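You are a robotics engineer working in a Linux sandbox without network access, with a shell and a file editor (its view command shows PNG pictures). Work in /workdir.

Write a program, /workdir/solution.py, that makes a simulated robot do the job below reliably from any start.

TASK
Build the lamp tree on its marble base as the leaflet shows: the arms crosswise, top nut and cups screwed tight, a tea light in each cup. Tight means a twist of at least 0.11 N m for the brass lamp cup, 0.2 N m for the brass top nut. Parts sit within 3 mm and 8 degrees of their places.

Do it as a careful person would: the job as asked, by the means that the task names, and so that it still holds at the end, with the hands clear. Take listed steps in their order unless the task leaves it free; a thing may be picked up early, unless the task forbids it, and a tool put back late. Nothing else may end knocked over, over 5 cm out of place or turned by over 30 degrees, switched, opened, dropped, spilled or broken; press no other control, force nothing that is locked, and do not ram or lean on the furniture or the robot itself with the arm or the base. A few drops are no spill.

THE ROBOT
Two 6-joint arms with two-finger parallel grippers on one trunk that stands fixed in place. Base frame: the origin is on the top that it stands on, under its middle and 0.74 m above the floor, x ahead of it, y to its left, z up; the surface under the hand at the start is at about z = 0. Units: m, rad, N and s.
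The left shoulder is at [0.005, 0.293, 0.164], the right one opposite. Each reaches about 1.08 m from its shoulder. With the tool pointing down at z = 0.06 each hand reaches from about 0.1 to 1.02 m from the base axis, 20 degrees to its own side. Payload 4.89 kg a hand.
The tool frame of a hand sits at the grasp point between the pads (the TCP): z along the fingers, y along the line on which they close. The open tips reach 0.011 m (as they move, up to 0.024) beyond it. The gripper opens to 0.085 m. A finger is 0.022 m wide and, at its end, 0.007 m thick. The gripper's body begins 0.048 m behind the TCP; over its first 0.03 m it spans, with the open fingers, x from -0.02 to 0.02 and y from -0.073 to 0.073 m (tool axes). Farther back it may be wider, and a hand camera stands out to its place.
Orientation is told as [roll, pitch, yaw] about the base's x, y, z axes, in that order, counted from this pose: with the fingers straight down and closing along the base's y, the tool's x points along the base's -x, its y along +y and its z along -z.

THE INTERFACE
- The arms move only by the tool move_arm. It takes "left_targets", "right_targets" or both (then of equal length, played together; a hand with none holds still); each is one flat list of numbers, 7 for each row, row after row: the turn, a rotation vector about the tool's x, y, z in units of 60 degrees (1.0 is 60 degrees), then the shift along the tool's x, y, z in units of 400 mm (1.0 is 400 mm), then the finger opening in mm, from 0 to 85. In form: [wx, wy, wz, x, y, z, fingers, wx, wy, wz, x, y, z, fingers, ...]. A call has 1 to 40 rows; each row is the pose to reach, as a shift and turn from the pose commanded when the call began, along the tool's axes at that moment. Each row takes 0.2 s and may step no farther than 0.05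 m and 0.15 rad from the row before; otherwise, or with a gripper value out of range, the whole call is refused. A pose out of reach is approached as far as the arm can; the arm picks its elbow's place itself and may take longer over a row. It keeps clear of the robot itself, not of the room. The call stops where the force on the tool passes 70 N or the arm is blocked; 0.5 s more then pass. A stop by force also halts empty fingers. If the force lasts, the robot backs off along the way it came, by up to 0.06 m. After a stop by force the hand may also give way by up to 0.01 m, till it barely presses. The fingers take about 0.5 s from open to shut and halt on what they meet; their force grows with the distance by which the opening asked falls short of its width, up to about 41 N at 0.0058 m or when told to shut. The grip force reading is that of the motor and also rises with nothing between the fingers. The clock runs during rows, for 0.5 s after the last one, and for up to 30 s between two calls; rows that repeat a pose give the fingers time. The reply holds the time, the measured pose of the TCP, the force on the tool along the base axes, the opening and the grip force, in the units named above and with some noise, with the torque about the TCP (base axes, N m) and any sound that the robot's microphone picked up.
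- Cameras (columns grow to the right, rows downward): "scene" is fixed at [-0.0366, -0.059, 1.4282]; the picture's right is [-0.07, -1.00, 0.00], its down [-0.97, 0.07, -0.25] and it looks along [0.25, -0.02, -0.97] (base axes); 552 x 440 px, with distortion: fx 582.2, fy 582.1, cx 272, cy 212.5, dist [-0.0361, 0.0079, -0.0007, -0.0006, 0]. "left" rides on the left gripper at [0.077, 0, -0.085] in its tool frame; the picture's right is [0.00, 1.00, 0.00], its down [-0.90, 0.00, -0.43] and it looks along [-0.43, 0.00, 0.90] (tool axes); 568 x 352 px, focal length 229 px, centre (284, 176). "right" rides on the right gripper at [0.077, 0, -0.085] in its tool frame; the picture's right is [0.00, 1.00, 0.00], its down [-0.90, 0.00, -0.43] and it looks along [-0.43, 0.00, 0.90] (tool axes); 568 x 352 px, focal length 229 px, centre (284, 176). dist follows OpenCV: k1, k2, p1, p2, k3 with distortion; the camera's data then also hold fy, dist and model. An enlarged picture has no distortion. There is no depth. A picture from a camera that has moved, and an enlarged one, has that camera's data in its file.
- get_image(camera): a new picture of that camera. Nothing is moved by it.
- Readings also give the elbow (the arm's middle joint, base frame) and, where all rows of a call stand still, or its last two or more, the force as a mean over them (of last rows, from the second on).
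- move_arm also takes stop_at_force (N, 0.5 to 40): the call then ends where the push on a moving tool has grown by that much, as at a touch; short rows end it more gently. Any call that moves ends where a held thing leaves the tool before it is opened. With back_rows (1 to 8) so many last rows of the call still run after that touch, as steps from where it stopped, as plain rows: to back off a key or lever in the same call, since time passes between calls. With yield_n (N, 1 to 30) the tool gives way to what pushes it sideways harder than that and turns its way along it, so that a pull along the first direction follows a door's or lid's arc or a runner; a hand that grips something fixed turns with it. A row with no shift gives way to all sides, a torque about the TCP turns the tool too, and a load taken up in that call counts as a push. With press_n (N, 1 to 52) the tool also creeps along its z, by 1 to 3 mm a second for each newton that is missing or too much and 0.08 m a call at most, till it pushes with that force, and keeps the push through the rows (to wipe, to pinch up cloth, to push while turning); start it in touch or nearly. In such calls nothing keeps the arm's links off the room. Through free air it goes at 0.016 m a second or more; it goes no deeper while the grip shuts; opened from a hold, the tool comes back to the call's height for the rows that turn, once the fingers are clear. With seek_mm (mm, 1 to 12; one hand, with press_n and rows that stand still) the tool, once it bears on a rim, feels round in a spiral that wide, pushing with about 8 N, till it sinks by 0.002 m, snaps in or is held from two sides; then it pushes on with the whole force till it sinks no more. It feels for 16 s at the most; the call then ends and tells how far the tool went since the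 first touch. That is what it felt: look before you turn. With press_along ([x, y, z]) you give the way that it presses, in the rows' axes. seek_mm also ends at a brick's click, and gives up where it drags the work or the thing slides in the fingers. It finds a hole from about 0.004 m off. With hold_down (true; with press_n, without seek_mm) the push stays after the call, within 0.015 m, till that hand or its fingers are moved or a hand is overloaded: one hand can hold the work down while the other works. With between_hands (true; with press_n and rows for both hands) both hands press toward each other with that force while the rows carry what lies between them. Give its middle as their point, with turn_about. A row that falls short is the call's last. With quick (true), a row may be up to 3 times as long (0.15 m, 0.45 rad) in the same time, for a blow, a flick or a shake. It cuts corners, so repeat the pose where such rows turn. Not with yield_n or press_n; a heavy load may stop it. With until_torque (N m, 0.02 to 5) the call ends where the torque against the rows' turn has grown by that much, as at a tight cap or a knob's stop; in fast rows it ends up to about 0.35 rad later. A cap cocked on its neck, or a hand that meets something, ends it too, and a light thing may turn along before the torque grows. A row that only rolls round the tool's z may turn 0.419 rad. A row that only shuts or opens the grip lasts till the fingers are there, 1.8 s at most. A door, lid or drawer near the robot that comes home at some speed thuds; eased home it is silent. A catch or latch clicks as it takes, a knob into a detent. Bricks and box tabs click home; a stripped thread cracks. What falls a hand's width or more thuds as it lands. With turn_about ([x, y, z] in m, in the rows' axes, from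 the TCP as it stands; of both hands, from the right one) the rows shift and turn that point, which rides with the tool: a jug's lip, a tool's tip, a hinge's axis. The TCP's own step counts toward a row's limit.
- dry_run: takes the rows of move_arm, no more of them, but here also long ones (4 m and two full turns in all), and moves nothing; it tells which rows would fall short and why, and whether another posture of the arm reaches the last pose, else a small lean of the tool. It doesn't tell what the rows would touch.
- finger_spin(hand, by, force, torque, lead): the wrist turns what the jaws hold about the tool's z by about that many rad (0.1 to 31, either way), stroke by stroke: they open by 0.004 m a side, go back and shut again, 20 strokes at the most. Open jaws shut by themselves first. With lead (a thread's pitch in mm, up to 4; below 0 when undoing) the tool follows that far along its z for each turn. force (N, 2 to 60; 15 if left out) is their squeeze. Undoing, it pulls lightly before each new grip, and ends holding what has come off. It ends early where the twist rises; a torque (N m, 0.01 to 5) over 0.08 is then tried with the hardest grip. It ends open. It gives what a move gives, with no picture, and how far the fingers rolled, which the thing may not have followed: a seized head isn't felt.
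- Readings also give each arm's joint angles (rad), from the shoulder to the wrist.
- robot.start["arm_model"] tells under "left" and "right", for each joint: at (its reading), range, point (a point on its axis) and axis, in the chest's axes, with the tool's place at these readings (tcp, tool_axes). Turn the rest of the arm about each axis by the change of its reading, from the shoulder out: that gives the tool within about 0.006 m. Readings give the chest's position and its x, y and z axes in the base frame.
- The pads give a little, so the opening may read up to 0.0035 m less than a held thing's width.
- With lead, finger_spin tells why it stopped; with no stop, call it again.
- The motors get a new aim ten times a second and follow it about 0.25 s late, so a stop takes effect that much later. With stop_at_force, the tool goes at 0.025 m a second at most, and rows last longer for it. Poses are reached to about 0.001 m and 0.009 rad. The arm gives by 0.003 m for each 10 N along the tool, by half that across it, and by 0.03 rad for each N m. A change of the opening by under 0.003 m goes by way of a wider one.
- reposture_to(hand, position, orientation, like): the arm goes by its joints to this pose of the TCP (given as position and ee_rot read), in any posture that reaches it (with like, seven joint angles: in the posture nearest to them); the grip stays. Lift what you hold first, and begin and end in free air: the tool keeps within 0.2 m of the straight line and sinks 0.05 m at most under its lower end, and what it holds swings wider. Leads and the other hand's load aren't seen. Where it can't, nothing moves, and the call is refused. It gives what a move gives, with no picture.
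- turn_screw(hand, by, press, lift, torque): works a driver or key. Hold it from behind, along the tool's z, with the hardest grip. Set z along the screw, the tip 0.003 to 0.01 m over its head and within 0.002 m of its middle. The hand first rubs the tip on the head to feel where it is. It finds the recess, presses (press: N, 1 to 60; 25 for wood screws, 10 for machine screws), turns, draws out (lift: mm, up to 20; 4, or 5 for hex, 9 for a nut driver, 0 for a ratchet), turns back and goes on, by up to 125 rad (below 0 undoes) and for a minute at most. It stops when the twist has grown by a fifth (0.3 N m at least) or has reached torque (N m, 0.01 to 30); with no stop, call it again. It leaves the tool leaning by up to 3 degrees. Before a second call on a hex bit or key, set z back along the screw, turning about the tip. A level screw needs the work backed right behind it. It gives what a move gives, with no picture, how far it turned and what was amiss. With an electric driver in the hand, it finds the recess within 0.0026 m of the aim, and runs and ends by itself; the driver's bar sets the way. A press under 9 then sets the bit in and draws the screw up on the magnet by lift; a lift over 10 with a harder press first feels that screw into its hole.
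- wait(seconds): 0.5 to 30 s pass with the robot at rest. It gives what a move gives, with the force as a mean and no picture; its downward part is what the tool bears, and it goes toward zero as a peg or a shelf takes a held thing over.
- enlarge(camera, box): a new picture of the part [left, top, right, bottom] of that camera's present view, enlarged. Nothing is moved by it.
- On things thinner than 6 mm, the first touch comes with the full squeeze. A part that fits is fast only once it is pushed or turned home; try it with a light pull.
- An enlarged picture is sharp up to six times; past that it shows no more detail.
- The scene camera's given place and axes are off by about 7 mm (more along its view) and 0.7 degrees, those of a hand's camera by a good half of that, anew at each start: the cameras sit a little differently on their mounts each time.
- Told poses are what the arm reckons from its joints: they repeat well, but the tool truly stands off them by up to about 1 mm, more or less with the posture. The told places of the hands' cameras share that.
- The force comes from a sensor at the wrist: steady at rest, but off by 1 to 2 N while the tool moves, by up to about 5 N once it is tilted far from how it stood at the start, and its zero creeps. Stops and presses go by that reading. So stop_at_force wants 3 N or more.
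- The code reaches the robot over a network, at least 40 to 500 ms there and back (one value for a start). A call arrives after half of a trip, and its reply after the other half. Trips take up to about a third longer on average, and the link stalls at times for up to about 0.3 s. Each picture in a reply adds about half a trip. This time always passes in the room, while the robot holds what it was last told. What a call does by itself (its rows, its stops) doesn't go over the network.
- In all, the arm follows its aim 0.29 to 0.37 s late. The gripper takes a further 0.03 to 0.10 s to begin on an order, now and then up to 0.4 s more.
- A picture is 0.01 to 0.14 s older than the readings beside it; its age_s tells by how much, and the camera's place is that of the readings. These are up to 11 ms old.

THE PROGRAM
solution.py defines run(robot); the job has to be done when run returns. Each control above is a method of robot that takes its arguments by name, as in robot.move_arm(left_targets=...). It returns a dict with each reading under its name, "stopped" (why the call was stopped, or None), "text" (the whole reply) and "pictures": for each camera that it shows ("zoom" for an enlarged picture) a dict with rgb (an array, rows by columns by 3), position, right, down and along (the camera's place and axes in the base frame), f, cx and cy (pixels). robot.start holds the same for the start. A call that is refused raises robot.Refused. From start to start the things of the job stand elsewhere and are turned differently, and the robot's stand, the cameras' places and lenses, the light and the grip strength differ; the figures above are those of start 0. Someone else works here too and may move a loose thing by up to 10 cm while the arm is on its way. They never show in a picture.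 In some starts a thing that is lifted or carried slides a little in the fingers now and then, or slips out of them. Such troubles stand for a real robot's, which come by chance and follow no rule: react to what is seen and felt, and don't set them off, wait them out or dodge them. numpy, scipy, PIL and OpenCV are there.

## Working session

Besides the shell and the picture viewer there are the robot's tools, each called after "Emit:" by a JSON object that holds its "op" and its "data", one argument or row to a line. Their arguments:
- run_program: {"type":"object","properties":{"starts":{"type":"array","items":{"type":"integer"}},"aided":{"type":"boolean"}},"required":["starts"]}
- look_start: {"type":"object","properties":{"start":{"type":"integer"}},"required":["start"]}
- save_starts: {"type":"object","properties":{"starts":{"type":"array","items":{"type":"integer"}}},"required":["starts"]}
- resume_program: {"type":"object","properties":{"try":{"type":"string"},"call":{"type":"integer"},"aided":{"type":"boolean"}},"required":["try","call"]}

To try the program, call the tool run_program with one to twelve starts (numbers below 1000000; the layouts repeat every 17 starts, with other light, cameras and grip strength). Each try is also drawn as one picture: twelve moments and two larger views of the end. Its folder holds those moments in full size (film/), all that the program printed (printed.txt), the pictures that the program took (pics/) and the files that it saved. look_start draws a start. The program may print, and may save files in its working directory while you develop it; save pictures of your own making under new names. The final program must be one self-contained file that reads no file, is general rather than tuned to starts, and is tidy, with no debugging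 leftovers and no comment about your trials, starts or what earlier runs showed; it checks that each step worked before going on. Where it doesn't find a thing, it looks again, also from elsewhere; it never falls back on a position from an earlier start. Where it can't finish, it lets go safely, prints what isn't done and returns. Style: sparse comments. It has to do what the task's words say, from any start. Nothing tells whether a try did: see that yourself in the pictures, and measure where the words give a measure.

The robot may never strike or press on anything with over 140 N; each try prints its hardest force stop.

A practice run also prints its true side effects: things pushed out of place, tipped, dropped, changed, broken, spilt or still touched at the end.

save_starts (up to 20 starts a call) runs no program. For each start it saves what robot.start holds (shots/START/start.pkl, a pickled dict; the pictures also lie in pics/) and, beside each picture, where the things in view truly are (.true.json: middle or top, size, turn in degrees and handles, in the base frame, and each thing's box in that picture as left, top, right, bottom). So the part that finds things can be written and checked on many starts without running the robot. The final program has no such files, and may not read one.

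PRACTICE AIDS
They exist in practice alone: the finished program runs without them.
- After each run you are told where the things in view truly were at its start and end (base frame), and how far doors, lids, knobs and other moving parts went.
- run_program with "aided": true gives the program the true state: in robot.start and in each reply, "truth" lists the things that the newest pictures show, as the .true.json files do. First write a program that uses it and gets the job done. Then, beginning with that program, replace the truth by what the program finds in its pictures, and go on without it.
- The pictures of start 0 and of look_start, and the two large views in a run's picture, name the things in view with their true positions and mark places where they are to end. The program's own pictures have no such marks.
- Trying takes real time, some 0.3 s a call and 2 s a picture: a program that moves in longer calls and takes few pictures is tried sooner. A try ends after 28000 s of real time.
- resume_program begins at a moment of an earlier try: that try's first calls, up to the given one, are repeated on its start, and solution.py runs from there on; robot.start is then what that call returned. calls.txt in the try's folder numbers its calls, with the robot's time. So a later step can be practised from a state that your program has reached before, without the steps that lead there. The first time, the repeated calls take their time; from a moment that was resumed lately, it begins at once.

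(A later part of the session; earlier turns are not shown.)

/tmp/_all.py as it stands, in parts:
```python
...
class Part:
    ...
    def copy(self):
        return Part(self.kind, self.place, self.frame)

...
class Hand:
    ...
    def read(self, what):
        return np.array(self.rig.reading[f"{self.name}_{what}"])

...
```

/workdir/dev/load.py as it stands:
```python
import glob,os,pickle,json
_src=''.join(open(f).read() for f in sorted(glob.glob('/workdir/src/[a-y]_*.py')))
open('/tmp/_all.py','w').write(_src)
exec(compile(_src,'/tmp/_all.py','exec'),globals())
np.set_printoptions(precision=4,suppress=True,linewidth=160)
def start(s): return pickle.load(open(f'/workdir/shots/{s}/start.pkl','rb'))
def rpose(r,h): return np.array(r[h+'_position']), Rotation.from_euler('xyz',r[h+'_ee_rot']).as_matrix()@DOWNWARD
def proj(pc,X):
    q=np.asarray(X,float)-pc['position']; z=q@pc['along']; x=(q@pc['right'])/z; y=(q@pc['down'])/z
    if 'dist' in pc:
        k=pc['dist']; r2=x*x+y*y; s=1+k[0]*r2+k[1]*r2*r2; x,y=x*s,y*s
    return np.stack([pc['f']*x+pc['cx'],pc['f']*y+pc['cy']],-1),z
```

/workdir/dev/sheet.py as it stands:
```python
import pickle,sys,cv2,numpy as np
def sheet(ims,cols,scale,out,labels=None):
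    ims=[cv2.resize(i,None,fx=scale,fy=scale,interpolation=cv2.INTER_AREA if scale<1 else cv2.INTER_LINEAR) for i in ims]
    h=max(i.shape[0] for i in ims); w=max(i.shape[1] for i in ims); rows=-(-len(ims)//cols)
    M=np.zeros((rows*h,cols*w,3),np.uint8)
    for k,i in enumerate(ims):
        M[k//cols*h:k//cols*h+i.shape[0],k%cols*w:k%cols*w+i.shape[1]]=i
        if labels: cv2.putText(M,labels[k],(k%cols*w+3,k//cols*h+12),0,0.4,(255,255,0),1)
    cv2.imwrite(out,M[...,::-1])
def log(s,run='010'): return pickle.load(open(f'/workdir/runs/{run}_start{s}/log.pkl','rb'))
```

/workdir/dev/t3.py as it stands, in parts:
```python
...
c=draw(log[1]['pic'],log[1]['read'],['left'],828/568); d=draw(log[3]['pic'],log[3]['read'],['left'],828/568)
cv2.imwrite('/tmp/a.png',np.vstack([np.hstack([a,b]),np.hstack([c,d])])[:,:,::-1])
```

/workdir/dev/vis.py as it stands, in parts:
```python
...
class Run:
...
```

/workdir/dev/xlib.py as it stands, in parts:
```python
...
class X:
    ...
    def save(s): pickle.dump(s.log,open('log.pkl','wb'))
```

```bash
cd /workdir; grep -n "TROUBLE" runs/023_start*/trace.txt | cut -c1-260 | grep -v "no cup was\|no top nut was\|no hand can get" ; echo; grep -n -B14 -A22 "TROUBLE the top nut slipped" runs/023_start21/trace.txt | cut -c1-220
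```

```text
runs/023_start21/trace.txt:108:[ 185.7 c127 p39] TROUBLE the long arm slipped out of the fingers ['step', 'mount', 'fetch', 'g', 'pick', 'shift', 'send'] [('left', array([ 0.3299,  0.4805,  0.5502, -0.002 , -0.003 ]), 0.0851), ('right', array([ 0.4766,  0.2064
runs/023_start21/trace.txt:248:[ 425.8 c286 p65] TROUBLE the top nut slipped out of the fingers ['step', 'mount', 'g', 'put', 'g', 'aim', 'come_over_tree', 'travel', '_move', 'go', 'send'] [('left', array([ 0.1207,  0.16  ,  0.2616,  2.882 , -0.002 ]), 0.0), (
runs/023_start25/trace.txt:129:[ 355.0 c204 p50] TROUBLE no green bead was found ['step', 'mount', 'fetch'] [('left', array([ 0.4394,  0.4195,  0.3804,  1.698 , -0.304 ]), 0.0851), ('right', array([ 0.3301, -0.42  ,  0.5497,  0.005 , -0.002 ]), 0.0392)]
runs/023_start25/trace.txt:145:[ 459.9 c257 p63] TROUBLE no green bead was found ['step', 'mount', 'fetch'] [('left', array([0.3293, 0.4796, 0.5501, 0.002 , 0.002 ]), 0.0851), ('right', array([ 0.4395, -0.3604,  0.3799,  1.7014, -0.302 ]), 0.0481)]
runs/023_start26/trace.txt:378:[ 978.1 c678 p93] TROUBLE the cup slipped out of the fingers ['step', 'mount', 'g', 'put', 'g', 'aim', 'come_over_tree', 'travel', '_move', 'go', 'send'] [('left', array([ 0.3298,  0.4795,  0.5505,  0.005 , -0.005 ]), 0.0547), ('
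runs/023_start26/trace.txt:617:[1551.0 c1083 p133] TROUBLE the tea light is not in its place ['step', 'mount'] [('left', array([ 0.1212,  0.0001,  0.1858,  1.8321, -0.016 ]), 0.0472), ('right', array([ 0.3301, -0.3203,  0.5499,  0.005 ,  0.    ]), 0.0541)]
runs/023_start28/trace.txt:378:[1330.1 c659 p91] TROUBLE the cup is tight but not down on its seat ['step', 'g', 'fasten'] [('left', array([0.1509, 0.0225, 0.1703, 1.492 , 0.003 ]), 0.054), ('right', array([ 0.3301, -0.32  ,  0.5496,  0.002 ,  0.    ]), 0.0544
runs/023_start28/trace.txt:617:[2134.7 c1080 p128] TROUBLE the left arm was stopped on its way ['step', 'mount', 'g', 'put', 'g', 'aim', 'come_over_tree', 'travel', '_move', 'go'] [('left', array([ 0.6165, -0.0964,  0.3811, -0.6785,  0.2933]), 0.0372), ('right
runs/023_start28/trace.txt:827:[2345.5 c1193 p147] TROUBLE the right arm did not get to its place ['<lambda>', 'withdraw', 'rest', '_move', 'go'] [('left', array([ 0.3303,  0.4796,  0.5501,  0.005 , -0.004 ]), 0.0832), ('right', array([ 0.0875, -0.2698,  0.134
runs/023_start30/trace.txt:279:[ 674.1 c480 p72] TROUBLE the fingers missed the cup ['step', 'mount', 'fetch', 'g', 'pick'] [('left', array([ 0.3309,  0.4795,  0.5507, -0.    , -0.004 ]), 0.0852), ('right', array([ 0.4665, -0.0083,  0.0295,  1.052 ,  0.002 ]),
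runs/023_start30/trace.txt:453:[1252.7 c855 p100] TROUBLE the cup slipped out of the fingers ['step', 'mount', 'fetch', 'g', 'bring_nearer', 'g', 'set_down', 'travel', '_move', 'go', 'send'] [('left', array([ 0.4675, -0.0192,  0.1741, -2.3866,  0.696 ]), 0.0),
runs/023_start30/trace.txt:508:[1352.2 c916 p114] TROUBLE the cup found nothing to rest on ['step', 'mount', 'fetch', 'g', 'bring_nearer', 'g', 'set_down', 'g', 'g', 'lower'] [('left', array([0.4271, 0.0231, 0.0295, 2.8803, 0.33  ]), 0.0456), ('right', array([
runs/023_start30/trace.txt:541:[1386.1 c935 p117] TROUBLE the cup found nothing to rest on ['step', 'mount', 'g', 'set_down', 'g', 'g', 'lower'] [('left', array([0.4261, 0.0234, 0.0294, 2.8713, 0.328 ]), 0.0456), ('right', array([ 0.3298, -0.3203,  0.5494, -0.
runs/023_start30/trace.txt:574:[1422.0 c956 p120] TROUBLE the cup found nothing to rest on ['step', 'mount', 'g', 'set_down', 'g', 'g', 'lower'] [('left', array([0.4278, 0.0233, 0.0295, 2.873 , 0.33  ]), 0.0456), ('right', array([ 0.3298, -0.3203,  0.5493, -0.
runs/023_start30/trace.txt:607:[1463.2 c982 p123] TROUBLE the cup found nothing to rest on ['step', 'mount', 'g', 'set_down', 'g', 'g', 'lower'] [('left', array([0.4268, 0.0235, 0.0307, 2.873 , 0.33  ]), 0.0456), ('right', array([ 0.3298, -0.3203,  0.5493, -0.
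runs/023_start30/trace.txt:640:[1497.6 c1002 p126] TROUBLE the cup found nothing to rest on ['step', 'mount', 'g', 'set_down', 'g', 'g', 'lower'] [('left', array([0.4272, 0.023 , 0.03  , 2.8733, 0.328 ]), 0.0456), ('right', array([ 0.3298, -0.3203,  0.5493, -0
runs/023_start30/trace.txt:673:[1532.5 c1022 p129] TROUBLE the cup found nothing to rest on ['step', 'mount', 'g', 'set_down', 'g', 'g', 'lower'] [('left', array([0.4284, 0.0236, 0.0302, 2.8696, 0.33  ]), 0.0456), ('right', array([ 0.3298, -0.3203,  0.5493, -0
runs/023_start30/trace.txt:692:[1564.6 c1039 p131] TROUBLE the cup found nothing to rest on ['<lambda>', 'withdraw', 'g', 'set_down', 'g', 'g', 'lower'] [('left', array([0.428 , 0.0232, 0.03  , 2.8707, 0.333 ]), 0.0456), ('right', array([ 0.3298, -0.3203,  0.5
runs/023_start30/trace.txt:725:[1596.9 c1057 p134] TROUBLE the cup found nothing to rest on ['<lambda>', 'withdraw', 'g', 'set_down', 'g', 'g', 'lower'] [('left', array([0.4282, 0.0222, 0.0299, 2.8714, 0.325 ]), 0.0456), ('right', array([ 0.3298, -0.3202,  0.5

234-[ 402.6 c271 p63] install top nut@[ 0.1829 -0.0402  0.157 ]
235-[ 402.6 c271 p63] search  None
236-[ 402.6 c271 p63] search  [ 0.1829 -0.0402 -0.    ]
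237-[ 402.6 c271 p63] pick left top nut@[0.1213 0.1582 0.    ] hold0.0
238-[ 412.4 c279 p65]   fit top nutx1 pics[65] sup 0.94 at [0.1207 0.1589 0.0002] moved [-0.6  0.8  0.2] err [-0.3 -1.1  0.2] tilt 0/0.0 0.1s
239-[ 412.4 c279 p65]     match top nut 0.90
240-[ 412.4 c279 p65]   fit top nutx1 pics[65] sup 0.93 at [0.1206 0.1589 0.    ] moved [-0. -0.  0.] err [-0.4 -1.1  0. ] tilt 0/0.0 0.1s
241-[ 412.4 c279 p65]     match top nut 0.90
242-[ 420.2 c283 p65]   forget top nut [0.1206 0.1589 0.    ] err [-0.4 -1.1  0. ] tilt 0/0.0
243-[ 423.6 c285 p65]   -> pick True
244-[ 423.6 c285 p65] put left top nut@[ 0.1829 -0.0402  0.157 ]
245-[ 423.6 c285 p65] aim left top nut@[ 0.1829 -0.0402  0.157 ]
246-[ 423.6 c285 p65] search  [ 0.1829 -0.0402 -0.    ]
247-[ 423.6 c286 p65]    mv left 5 {} [0.1207, 0.16, 0.2616] [0.003, 0.002, 2.882] F [0.0, 0.9, -0.1] T [-0.11, 0.0, 0.01] w 0.0 18.7 | stopped in row 5 (left hand): the held thing left the tool; the commanded pose is no
248:[ 425.8 c286 p65] TROUBLE the top nut slipped out of the fingers ['step', 'mount', 'g', 'put', 'g', 'aim', 'come_over_tree', 'travel', '_move', 'go', 'send'] [('left', array([ 0.1207,  0.16  ,  0.2616,  2.882 , -0.00
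249-[ 428.2 c289 p66]    T after marble lamp base [0.183, -0.039, 0.084] tilt 0 yaw 167.0
250-[ 428.2 c289 p66]    T after red bead [0.183, -0.04, 0.052] tilt 0 yaw 93.0
251-[ 428.2 c289 p66]    T after long lamp arm [0.183, -0.039, 0.084] tilt 0 yaw -103.0
252-[ 428.2 c289 p66]    T after tea light [0.316, -0.261, 0.009] tilt 0 yaw -171.0
253-[ 428.2 c289 p66]    T after tea light [0.137, -0.247, 0.009] tilt 0 yaw -142.0
254-[ 428.2 c289 p66]    T after green bead [0.183, -0.04, 0.115] tilt 0 yaw -100.0
255-[ 428.2 c289 p66]    T after short lamp arm [0.183, -0.039, 0.154] tilt 0 yaw -13.0
256-[ 428.2 c289 p66]    T after tea light [0.303, -0.096, 0.009] tilt 0 yaw 42.0
257-[ 428.2 c289 p66]    T after tea light [0.415, -0.28, 0.009] tilt 0 yaw 95.0
258-[ 428.2 c289 p66]    T after brass lamp cup [0.4, -0.06, 0.012] tilt 0 yaw 95.0
259-[ 428.2 c289 p66]    T after brass lamp cup [0.597, -0.292, 0.012] tilt 0 yaw 68.0
260-[ 428.2 c289 p66]    T after brass lamp cup [0.321, 0.025, 0.012] tilt 0 yaw 86.0
261-[ 428.2 c289 p66]    T after brass lamp cup [0.348, -0.366, 0.012] tilt 0 yaw 141.0
262-[ 428.2 c289 p66]    T after brass top nut [0.137, 0.11, 0.011] tilt 102 yaw 10.0
263-[ 428.2 c289 p66] search  [0.121  0.1597 0.    ]
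264-[ 437.8 c294 p68]   fit top nutx1 pics[68] sup 0.37 at [0.2554 0.454  0.0002] moved [ 2.4 -4.7  0.2] err [118.4 344.   12.2] tilt 102/0.0 0.1s
265-[ 437.8 c294 p68]     match top nut 0.40
266-[ 437.8 c295 p69]   fit top nutx1 pics[69] sup 0.39 at [ 0.2559  0.5215 -0.0002] moved [ 2.5 -4.2 -0.2] err [118.9 411.5  11.8] tilt 102/0.0 0.2s
267-[ 437.8 c295 p69]     match top nut 0.43
268-[ 437.8 c296 p70]   fit top nutx1 pics[70] sup 0.28 at [ 0.2559  0.5883 -0.0001] moved [ 2.1 -4.4 -0.1] err [118.9 478.3  11.9] tilt 102/0.0 0.1s
269-[ 437.8 c296 p70]     match top nut 0.35
270-[ 437.8 c297 p71]   fit top nutx1 pics[71] sup 0.29 at [ 0.1368  0.1176 -0.0001] moved [ 5.  -2.9 -0.1] err [-0.2  7.6 11.9] tilt 102/0.0 0.1s
```

View /workdir/runs/023_start21/film.png

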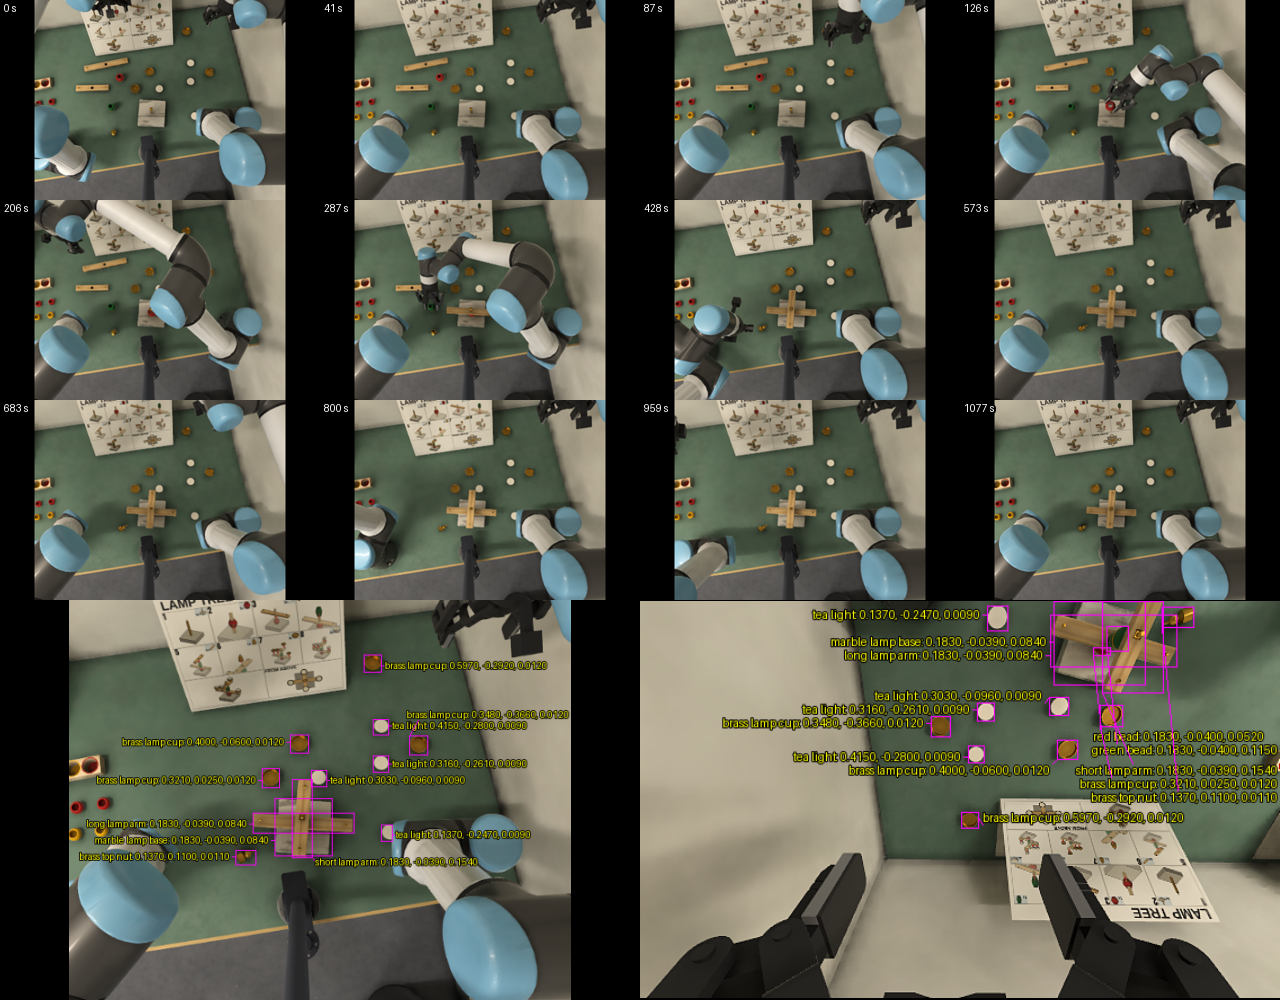

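```bash
cd /workdir && f=runs/023_start28/trace.txt; grep -n "tea light" $f | grep -v " fit \|match" | head -40 | cut -c1-200; echo; sed -n 600,640p $f | cut -c1-420 | grep -v "T after"; echo; sed -n 360,400p $f | cut -c1-250 | grep -v "T after"
```

```text
382:[1339.2 c663 p92]    T after tea light [0.312, -0.343, 0.009] tilt 0 yaw 11.0
383:[1339.2 c663 p92]    T after tea light [0.153, -0.1, 0.009] tilt 0 yaw -87.0
386:[1339.2 c663 p92]    T after tea light [0.443, -0.253, 0.009] tilt 0 yaw 145.0
387:[1339.2 c663 p92]    T after tea light [0.067, -0.285, 0.009] tilt 0 yaw 1.0
570:[2034.9 c1027 p119] install tea light@[ 0.3484 -0.0006  0.1   ]
573:[2034.9 c1027 p119] pick left tea light@[ 0.1519 -0.0981  0.    ] hold0.0
578:[2057.3 c1038 p121]   forget tea light [ 0.1525 -0.0996  0.    ] err [-0.5  0.4 -0. ] tilt 0/0.0
580:[2061.3 c1040 p121] put left tea light@[ 0.3484 -0.0006  0.1   ]
581:[2061.3 c1040 p121] aim left tea light@[ 0.3484 -0.0006  0.1   ]
599:[2098.2 c1061 p125] seated left tea light@[0.3488 0.     0.1   ]
601:[2099.7 c1063 p126]   -> seated tea light@[0.3495 0.0003 0.0996]
602:[2099.7 c1063 p126]   -> install tea light@[0.3495 0.0003 0.1   ]
603:[2099.7 c1063 p126] install tea light@[0.1518 0.0251 0.1   ]
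606:[2099.7 c1063 p126] pick left tea light@[ 0.441  -0.2527  0.    ] hold0.0
611:[2124.1 c1075 p128]   forget tea light [ 0.4436 -0.2533  0.    ] err [ 0.6 -0.3 -0. ] tilt 0/0.0
613:[2128.2 c1077 p128] put left tea light@[0.1518 0.0251 0.1   ]
614:[2128.2 c1077 p128] aim left tea light@[0.1518 0.0251 0.1   ]
621:[2136.2 c1082 p129]    T after tea light [0.312, -0.343, 0.009] tilt 0 yaw 11.0
622:[2136.2 c1082 p129]    T after tea light [0.349, 0.0, 0.109] tilt 0 yaw -102.0
625:[2136.2 c1082 p129]    T after tea light [0.622, -0.102, 0.356] tilt 16 yaw 151.0
631:[2136.2 c1082 p129] put left tea light@[0.1518 0.0251 0.1   ]
632:[2136.2 c1082 p129] aim left tea light@[0.1518 0.0251 0.1   ]
650:[2176.2 c1104 p133] seated left tea light@[0.1505 0.0252 0.1   ]
652:[2177.6 c1106 p134]   -> seated tea light@[0.1507 0.0253 0.0999]
653:[2177.6 c1106 p134]   -> install tea light@[0.1507 0.0253 0.1   ]
654:[2177.6 c1106 p134] install tea light@[0.2586 0.0795 0.17  ]
657:[2177.6 c1106 p134] pick right tea light@[ 0.3117 -0.3431  0.    ] hold0.0
662:[2213.1 c1124 p136]   forget tea light [ 0.3122 -0.3431  0.    ] err [ 0.2 -0.1 -0. ] tilt 0/0.0
664:[2217.3 c1126 p136] put right tea light@[0.2586 0.0795 0.17  ]
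665:[2217.3 c1126 p136] aim right tea light@[0.2586 0.0795 0.17  ]
683:[2258.8 c1149 p140] seated right tea light@[0.2589 0.0805 0.17  ]
685:[2260.3 c1151 p141]   -> seated tea light@[0.2586 0.0801 0.1699]
686:[2260.3 c1151 p141]   -> install tea light@[0.2586 0.0801 0.17  ]
687:[2260.3 c1151 p141] install tea light@[ 0.2401 -0.0538  0.17  ]
690:[2260.3 c1151 p141] bring_nearer ['tea light@[ 0.0694 -0.2834  0.    ]'] ['left']
693:[2260.3 c1151 p141] pick right tea light@[ 0.0694 -0.2834  0.    ] hold-0.9
698:[2284.0 c1163 p141] bring_nearer ['tea light@[ 0.0694 -0.2834  0.    ]'] ['left']
700:[2284.0 c1163 p141] TROUBLE no hand can get at the tea light ['step', 'mount', 'fetch'] [('left', array([ 0.3303,  0.4796,  0.5502,  0.005 , -0.004 ]), 0.0473), ('right', array([ 0.0877, -0.2695, 
704:[2290.0 c1167 p142]    T after tea light [0.259, 0.08, 0.178] tilt 0 yaw 11.0
705:[2290.0 c1167 p142]    T after tea light [0.349, 0.0, 0.109] tilt 0 yaw -102.0

[2099.7 c1063 p126]   fit tea lightx1 pics[126] sup 0.98 at [0.3495 0.0003 0.0996] moved [ 0.7  0.2 -0.4] err [ 0.5  0.3 -0.5] tilt 0/0.0 0.1s
[2099.7 c1063 p126]   -> seated tea light@[0.3495 0.0003 0.0996]
[2099.7 c1063 p126]   -> install tea light@[0.3495 0.0003 0.1   ]
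[2099.7 c1063 p126] install tea light@[0.1518 0.0251 0.1   ]
[2099.7 c1063 p126] search  [ 0.1525 -0.0996  0.    ]
[2099.7 c1063 p126] search  [0.251  0.0122 0.    ]
[2099.7 c1063 p126] pick left tea light@[ 0.441  -0.2527  0.    ] hold0.0
[2114.0 c1071 p128]   fit tea lightx1 pics[128] sup 0.97 at [ 0.4434 -0.2531  0.0005] moved [ 2.3 -0.4  0.5] err [ 0.4 -0.1  0.5] tilt 0/0.0 0.2s
[2114.0 c1071 p128]     match tea light 0.97
[2114.0 c1071 p128]   fit tea lightx1 pics[128] sup 0.97 at [ 0.4436 -0.2533  0.    ] moved [ 0. -0.  0.] err [ 0.6 -0.3 -0. ] tilt 0/0.0 0.1s
[2114.0 c1071 p128]     match tea light 0.97
[2124.1 c1075 p128]   forget tea light [ 0.4436 -0.2533  0.    ] err [ 0.6 -0.3 -0. ] tilt 0/0.0
[2128.2 c1077 p128]   -> pick True
[2128.2 c1077 p128] put left tea light@[0.1518 0.0251 0.1   ]
[2128.2 c1077 p128] aim left tea light@[0.1518 0.0251 0.1   ]
[2128.2 c1077 p128] search  [0.251  0.0122 0.    ]
[2133.5 c1080 p128]    mv left 1 {} [0.6165, -0.0964, 0.3811] [0.033, -0.293, -0.688] F [-2.9, 1.9, 0.8] T [-0.1, -0.11, 0.16] w 0.0372 35.1 | stopped in row 1 (left hand): the force on the tool passed its limit at 70 N (the readings are from after the stop); the commanded pose is now the measured one | head pan, tilt: [0.019, 1.178] / stopped in row 1 (left hand): the force on the tool passed its limit at 70 N (the 
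[2134.7 c1080 p128] TROUBLE the left arm was stopped on its way ['step', 'mount', 'g', 'put', 'g', 'aim', 'come_over_tree', 'travel', '_move', 'go'] [('left', array([ 0.6165, -0.0964,  0.3811, -0.6785,  0.2933]), 0.0372), ('right', array([ 0.3293, -0.3186,  0.5507, -0.002 ,  0.    ]), 0.054)]
[2136.2 c1082 p129] put left tea light@[0.1518 0.0251 0.1   ]
[2136.2 c1082 p129] aim left tea light@[0.1518 0.0251 0.1   ]
[2136.2 c1082 p129] search  [0.251  0.0122 0.    ]
[2142.8 c1085 p130]   fit basex1 pics[130] sup 0.89 at [0.251 0.012 0.   ] moved [ 0.  -0.2  0. ] err [ 1.  -1.   0.1] tilt 0/0.0 dyaw -0.5 0.1s
[2142.8 c1085 p130]   fit long armx4 pics[130] sup 0.52 at [0.251 0.012 0.072] moved [-0.  0. -0.] err [ 1.  -1.   0.6] tilt 0/0.0 dyaw -0.2 0.1s
[2142.8 c1085 p130]   fit short armx3 pics[130] sup 0.47 at [0.251 0.012 0.142] moved [-0. -0. -0.] err [ 1.  -1.   0.6] tilt 0/0.0 dyaw 1.6 0.1s
[2151.4 c1091 p132]   fit cupx1 pics[131, 132] sup 0.86 at [0.1505 0.0252 0.0864] moved [-1.3  0.7 -0.6] err [ 0.5  0.2 -1.1] tilt 0/0.0 0.2s
[2151.4 c1091 p132]   -> aim [np.float64(0.012), np.float64(-0.654), np.float64(0.0)]
[2154.1 c1092 p132] inspect left
[2155.6 c1094 p133]   fit tea lightx1 pics[133] sup 0.86 at [0.1499 0.0255 0.1378] moved [-0.8 -0.   0.3] err [-0.  -0.5 -0.3] tilt 0/0.4 0.1s

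[1163.1 c578 p89]    mv left 12 {'stop_at_force': 4} [0.15, 0.0221, 0.1205] [0.002, 0.011, -0.393] F [-0.2, -1.4, -3.7] T [-0.04, -0.04, 0.01] w 0.0451 34.9 | stopped in row 12 (left hand): the force on the tool changed by as much as was asked; the c
[1166.6 c579 p89]    wt [0.15, 0.0221, 0.1205] [0.002, 0.011, -0.393] F [-0.1, -0.5, -3.6] T [0.02, -0.04, 0.01] w 0.0451 35.8
[1168.0 c579 p89]   -> lower -0.001
[1172.7 c580 p89]   stroke 2.36 went 2.35 grip 35.4 F [-5.6  0.2 -2.6] T 0.03 False
[1176.9 c582 p89]   -> put True
[1176.9 c582 p89] seated left cup@[0.1501 0.022  0.087 ]
[1178.5 c584 p90]   fit cupx1 pics[90] sup 0.84 at [0.1498 0.0225 0.0894] moved [-0.3  0.5  0.6] err [-0.2 -0.5 -0.1] tilt 0/0.0 0.1s
[1178.5 c584 p90]   -> seated cup@[0.1498 0.0225 0.0894]
[1178.5 c584 p90] fasten left cup@[0.1501 0.022  0.087 ]
[1210.2 c593 p90]   stroke 4.71 went 4.71 grip 12.8 F [ 0.2  0.  -0.4] T 0.04 False
[1229.6 c600 p90]   stroke 4.71 went 4.72 grip 13.6 F [ 0.2 -0.4 -0.4] T 0.04 False
[1251.8 c609 p90]   stroke 4.71 went 4.72 grip 13.9 F [-4.4 -0.2  0. ] T 0.02 False
[1263.1 c616 p90]    mv left 34 {'until_torque': 0.12} [0.1494, 0.0221, 0.117] [0.0, -0.002, -0.19] F [-0.5, -1.1, -0.6] T [0.04, 0.02, -0.13] w 0.0451 14.0 | stopped in row 18 (left hand): the torque grew by the amount asked; the commanded pose is n
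[1267.7 c616 p90]   stroke 4.71 went 2.16 grip 14.0 F [-0.5 -1.1 -0.6] T -0.13 True
[1325.2 c655 p90]   tighten cup True grip 33.5 F [-4.1  1.1  0.1] [0.15, 0.11, 0.14, 0.17, 0.18, 0.19, 0.18, 0.2, 0.19, 0.2, 0.21, 0.19, 0.19, 0.21, 0.2, 0.25, 0.3, 0.24, 0.24, 0.21, 0.22, 0.08, 0.11, 0.18, 0.24, 0.27, 0.32]
[1328.6 c657 p90] seated left cup@[0.1501 0.022  0.087 ]
[1330.1 c659 p91]   fit cupx1 pics[91] sup 0.49 at [0.1511 0.0229 0.0917] moved [1.  0.9 3. ] err [ 1.1 -3.1  4.2] tilt 0/0.0 0.2s
[1330.1 c659 p91]   -> seated None
[1330.1 c659 p91] TROUBLE the cup is tight but not down on its seat ['step', 'g', 'fasten'] [('left', array([0.1509, 0.0225, 0.1703, 1.492 , 0.003 ]), 0.054), ('right', array([ 0.3301, -0.32  ,  0.5496,  0.002 ,  0.    ]), 0.0544)]
[1339.2 c663 p92] look_at_seat cup@[0.1501 0.022  0.087 ]
[1339.2 c663 p92] search  [0.2501 0.0123 0.    ]
[1341.6 c664 p92] search  [0.2501 0.0123 0.    ]
[1349.2 c668 p93]   fit basex1 pics[93] sup 0.82 at [0.251 0.012 0.   ] moved [ 0.9 -0.3  0. ] err [2.  0.  0.1] tilt 0/0.0 dyaw -0.3 0.1s
[1349.2 c668 p93]   fit long armx3 pics[93] sup 0.57 at [0.251 0.012 0.072] moved [-0.  0. -0.] err [2.  0.  0.6] tilt 0/0.0 dyaw 0.2 0.1s
[1349.2 c668 p93]   fit short armx1 pics[93] sup 0.52 at [0.251 0.012 0.142] moved [-0. -0. -0.] err [2.  0.  0.6] tilt 0/0.0 dyaw -1.4 0.1s
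[1352.0 c669 p93] seated left cup@[0.152  0.0256 0.087 ]
[1353.5 c671 p94]   fit cupx1 pics[94] sup 0.91 at [0.1505 0.0258 0.0862] moved [-1.4  0.2 -2.6] err [ 0.5 -0.2 -1.3] tilt 0/0.0 0.1s
```

View /workdir/runs/023_start28/film.png

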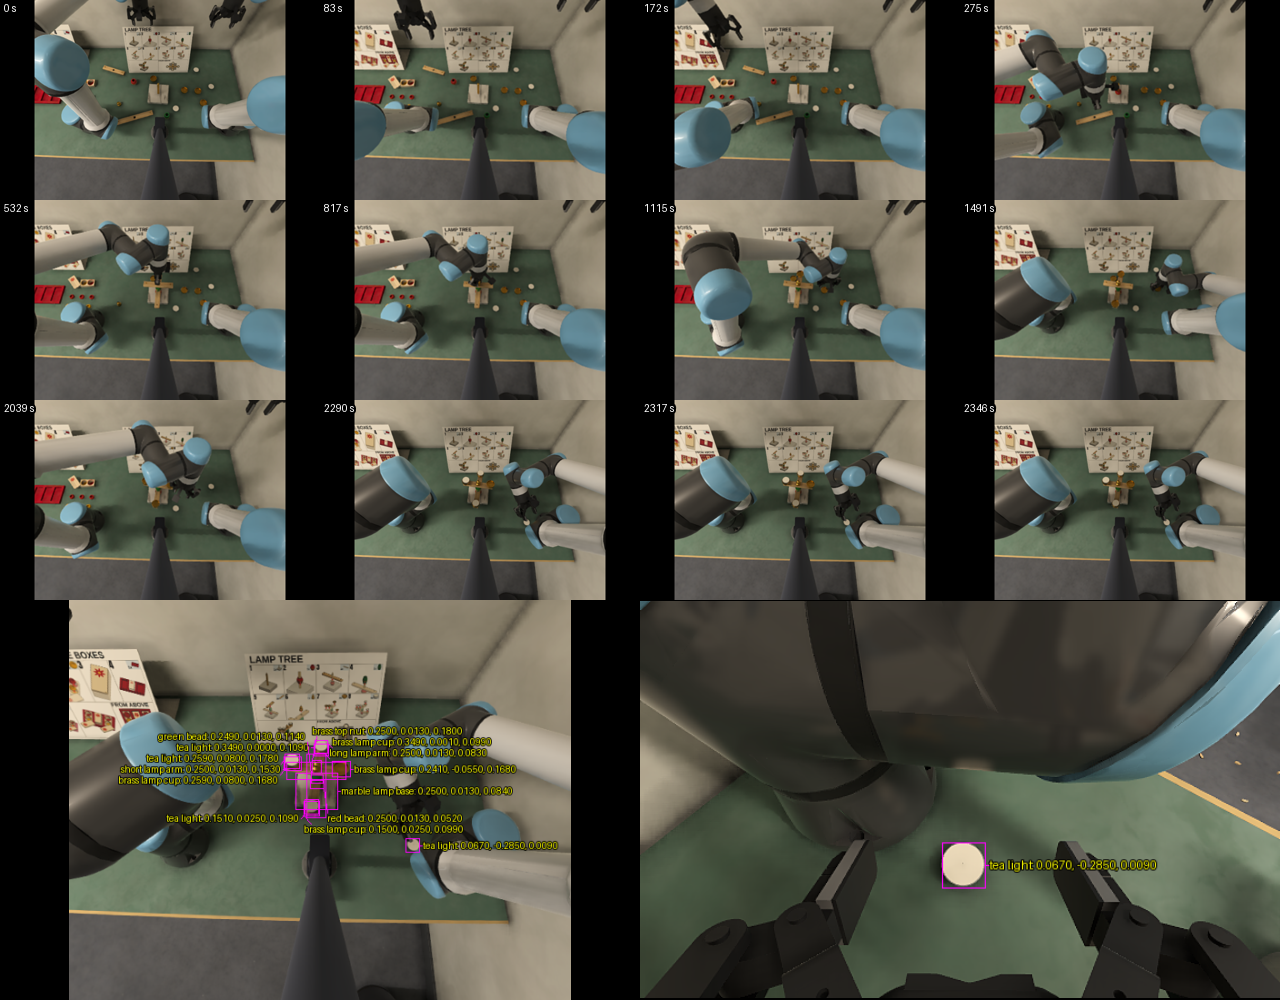

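```bash
cd /workdir && cat > /tmp/t.py <<'E'
exec(open('/workdir/dev/vis.py').read())
for n in range(34):
    s=start(n); m=s['arm_model']['right']; print(n,np.round(m['point'][0],3),s['chest position'],np.round(s['pictures']['scene']['position'],2),np.round(s['pictures']['scene']['along'],2), [ (t['name'][:9],t['centre'][0]) for t in json.load(open(glob.glob(f'shots/{n}/**/*scene.true.json',recursive=True)[0])) if 'tree leaflet' in t['name']] if n else '')
for n in (20,21,22,23,25,26,27,28,30,31,32,33):
    r=Run(f'023_start{n}'); print(n,np.round(r.table[3],3))
E
python /tmp/t.py 2>&1 | tail -50
```

```text
0 [ 0.06 -0.42  0.  ] [0.0001, -0.0001, 0.1638] [-0.04 -0.06  1.43] [ 0.25 -0.02 -0.97] 
Traceback (most recent call last):
  File "/tmp/t.py", line 3, in <module>
    s=start(n); m=s['arm_model']['right']; print(n,np.round(m['point'][0],3),s['chest position'],np.round(s['pictures']['scene']['position'],2),np.round(s['pictures']['scene']['along'],2), [ (t['name'][:9],t['centre'][0]) for t in json.load(open(glob.glob(f'shots/{n}/**/*scene.true.json',recursive=True)[0])) if 'tree leaflet' in t['name']] if n else '')
                                                                                                                                                                                                                                                                                                                                           ~^^^^^^^^
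TypeError: string indices must be integers, not 'str'
```

```bash
cd /workdir && ls shots/1 shots/1/pics | head -20; cat > /tmp/t.py <<'E'
exec(open('/workdir/dev/vis.py').read())
def truth(n):
    T=json.load(open(glob.glob(f'shots/{n}/**/*scene.true.json',recursive=True)[0]))
    return T if isinstance(T,list) else [v for v in T.values() if isinstance(v,list)][0]
for n in range(34):
    s=start(n); m=s['arm_model']['right']; print(n,np.round(m['point'][0],3),s['chest position'],np.round(s['pictures']['scene']['position'],2),np.round(s['pictures']['scene']['along'],2), [ (t['centre']) for t in truth(n) if 'tree leaflet' in t['name']])
for n in (20,21,22,23,25,26,27,28,30,31,32,33):
    r=Run(f'023_start{n}'); print(n,np.round(r.table[3],3))
E
python /tmp/t.py 2>&1 | tail -50
```

```text
shots/1:
pics
start.pkl

shots/1/pics:
000_left.json
000_left.png
000_left.true.json
000_right.json
000_right.png
000_right.true.json
000_scene.json
000_scene.png
000_scene.true.json
0 [ 0.06 -0.42  0.  ] [0.0001, -0.0001, 0.1638] [-0.04 -0.06  1.43] [ 0.25 -0.02 -0.97] [[0.635, 0.0, 0.133]]
1 [ 0.06 -0.42  0.  ] [-0.0, -0.0001, 0.1641] [ 0.02 -0.03  1.07] [ 0.23 -0.07 -0.97] [[0.626, -0.002, 0.133]]
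2 [ 0.06 -0.42  0.  ] [0.0, 0.0, 0.1642] [ 0.11 -0.15  1.06] [ 0.27  0.15 -0.95] [[0.634, 0.001, 0.133]]
3 [ 0.06 -0.42  0.  ] [-0.0001, -0.0, 0.164] [0.05 0.09 1.05] [ 0.27 -0.06 -0.96] [[0.635, 0.0, 0.133]]
4 [ 0.06 -0.42  0.  ] [0.0001, -0.0001, 0.164] [-0.09 -0.02  1.04] [ 0.4  -0.04 -0.91] [[0.635, 0.0, 0.133]]
5 [ 0.06 -0.42  0.  ] [0.0002, 0.0002, 0.1641] [ 0.05 -0.03  1.17] [ 0.15 -0.02 -0.99] [[0.632, -0.001, 0.133]]
6 [ 0.06 -0.42  0.  ] [-0.0, -0.0001, 0.164] [-0.08 -0.06  1.02] [ 0.34  0.   -0.94] [[0.585, 0.0, 0.133]]
7 [ 0.06 -0.42  0.  ] [0.0001, 0.0001, 0.1639] [0.02 0.69 0.71] [ 0.18 -0.7  -0.69] [[0.635, -0.05, 0.133]]
8 [ 0.06 -0.42  0.  ] [-0.0001, -0.0, 0.164] [-0.08 -0.12  1.1 ] [ 0.34  0.07 -0.94] [[0.583, -0.084, 0.133]]
9 [ 0.06 -0.42  0.  ] [0.0001, 0.0, 0.1641] [-0.02  0.7   0.67] [ 0.29 -0.7  -0.66] [[0.635, 0.0, 0.133]]
10 [ 0.06 -0.42  0.  ] [-0.0, -0.0001, 0.1639] [0.02 0.23 1.06] [ 0.18 -0.29 -0.94] [[0.615, -0.018, 0.133]]
11 [ 0.06 -0.42  0.  ] [0.0001, -0.0, 0.164] [ 0.02 -0.09  1.05] [ 0.3   0.08 -0.95] [[0.519, 0.019, 0.133]]
12 [ 0.06 -0.42  0.  ] [0.0002, -0.0001, 0.164] [-0.1  -0.03  0.84] [ 0.41 -0.23 -0.88] [[0.635, -0.3, 0.133]]
13 [ 0.06 -0.42  0.  ] [0.0001, -0.0, 0.1638] [0.1  0.77 0.65] [ 0.22 -0.78 -0.58] [[0.635, 0.0, 0.133]]
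14 [ 0.06 -0.42  0.  ] [0.0001, 0.0001, 0.164] [0.11 0.65 0.7 ] [ 0.26 -0.64 -0.72] [[0.63, -0.043, 0.133]]
15 [ 0.06 -0.42  0.  ] [0.0, -0.0002, 0.1639] [-0.01 -0.01  1.1 ] [ 0.32  0.   -0.95] [[0.635, 0.0, 0.133]]
16 [ 0.06 -0.42  0.  ] [0.0001, -0.0001, 0.164] [-0.02  0.74  0.7 ] [ 0.26 -0.71 -0.65] [[0.633, -0.014, 0.133]]
17 [ 0.06 -0.42  0.  ] [0.0001, 0.0001, 0.164] [0.09 0.72 0.69] [ 0.18 -0.71 -0.68] [[0.635, 0.0, 0.133]]
18 [ 0.06 -0.42  0.  ] [0.0001, -0.0001, 0.1642] [ 0.07 -0.32  1.04] [ 0.16  0.3  -0.94] [[0.626, -0.002, 0.133]]
19 [ 0.06 -0.42  0.  ] [0.0001, -0.0001, 0.1639] [0.11 0.18 1.06] [ 0.2  -0.21 -0.96] [[0.634, 0.001, 0.133]]
20 [ 0.06 -0.42  0.  ] [0.0001, -0.0001, 0.1641] [0.01 0.19 1.01] [ 0.36 -0.18 -0.92] [[0.635, 0.0, 0.133]]
21 [ 0.06 -0.42  0.  ] [0.0, 0.0001, 0.1639] [ 0.02 -0.04  1.08] [ 0.22 -0.03 -0.98] [[0.635, 0.0, 0.133]]
22 [ 0.06 -0.42  0.  ] [-0.0, -0.0001, 0.1641] [-0.01 -0.1   1.15] [ 0.24  0.05 -0.97] [[0.632, -0.001, 0.133]]
23 [ 0.06 -0.42  0.  ] [0.0002, -0.0001, 0.1641] [0.01 0.01 1.06] [ 0.27 -0.04 -0.96] [[0.585, 0.0, 0.133]]
24 [ 0.06 -0.42  0.  ] [0.0002, 0.0001, 0.1641] [0.01 0.15 1.08] [ 0.2  -0.28 -0.94] [[0.635, -0.05, 0.133]]
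25 [ 0.06 -0.42  0.  ] [-0.0001, 0.0003, 0.164] [-0.1  -0.1   1.09] [ 0.36  0.04 -0.93] [[0.583, -0.084, 0.133]]
26 [ 0.06 -0.42  0.  ] [0.0002, -0.0002, 0.1639] [0.13 0.78 0.65] [ 0.14 -0.78 -0.61] [[0.635, 0.0, 0.133]]
27 [ 0.06 -0.42  0.  ] [0.0, -0.0, 0.1639] [-0.    0.72  0.68] [ 0.28 -0.7  -0.66] [[0.615, -0.018, 0.133]]
28 [ 0.06 -0.42  0.  ] [0.0003, 0.0, 0.1639] [-0.1   0.    0.83] [ 0.38  0.01 -0.92] [[0.519, 0.019, 0.133]]
29 [ 0.06 -0.42  0.  ] [-0.0001, 0.0, 0.1641] [-0.11 -0.03  0.83] [ 0.31 -0.19 -0.93] [[0.635, -0.3, 0.133]]
30 [ 0.06 -0.42  0.  ] [0.0002, -0.0001, 0.1639] [0.12 0.76 0.68] [ 0.24 -0.74 -0.62] [[0.635, 0.0, 0.133]]
31 [ 0.06 -0.42  0.  ] [0.0001, -0.0002, 0.1638] [ 0.1  -0.09  1.06] [ 0.25  0.04 -0.97] [[0.63, -0.043, 0.133]]
32 [ 0.06 -0.42  0.  ] [-0.0002, -0.0001, 0.1641] [-0.   -0.07  1.1 ] [ 0.34  0.06 -0.94] [[0.635, 0.0, 0.133]]
33 [ 0.06 -0.42  0.  ] [-0.0002, 0.0001, 0.164] [0.05 0.78 0.69] [ 0.19 -0.74 -0.65] [[0.633, -0.014, 0.133]]
20 [-0.54   1.095  0.98 ]
21 [-0.545  1.095  0.864]
22 [-0.545  0.885  0.755]
23 [-0.54   0.92   0.762]
25 [-0.59   1.095  0.75 ]
26 [-0.54   0.92   0.772]
27 [-0.54   0.948  0.75 ]
28 [-0.54   0.925  0.765]
30 [-0.54   0.915  0.875]
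31 [-0.59   1.015  0.843]
32 [-0.54   0.92   0.825]
33 [-0.55   1.05   0.758]
```

```bash
cd /workdir && cat > /tmp/t.py <<'E'
exec(open('/workdir/dev/vis.py').read())
ims=[]
for n in (20,21,28,30,31,23):
    r=Run(f'023_start{n}'); f,c,pr,b=r.table
    im=np.zeros(f.shape+(3,),np.uint8); im[c]=(120,120,120); im[f]=(0,140,0); im[f&c]=(0,220,120)
    im[min(int(b[2]/.005),199)]=(255,0,0)
    im=im[::-1,::-1].copy(); cv2.putText(im,str(n),(2,14),0,0.5,(255,255,0)); ims.append(im)
from PIL import Image
Image.fromarray(np.vstack([np.hstack(ims[:3]),np.hstack(ims[3:])])).save('/tmp/a.png')
E
python /tmp/t.py 2>&1 | tail -50
```

```text
(no output)
```

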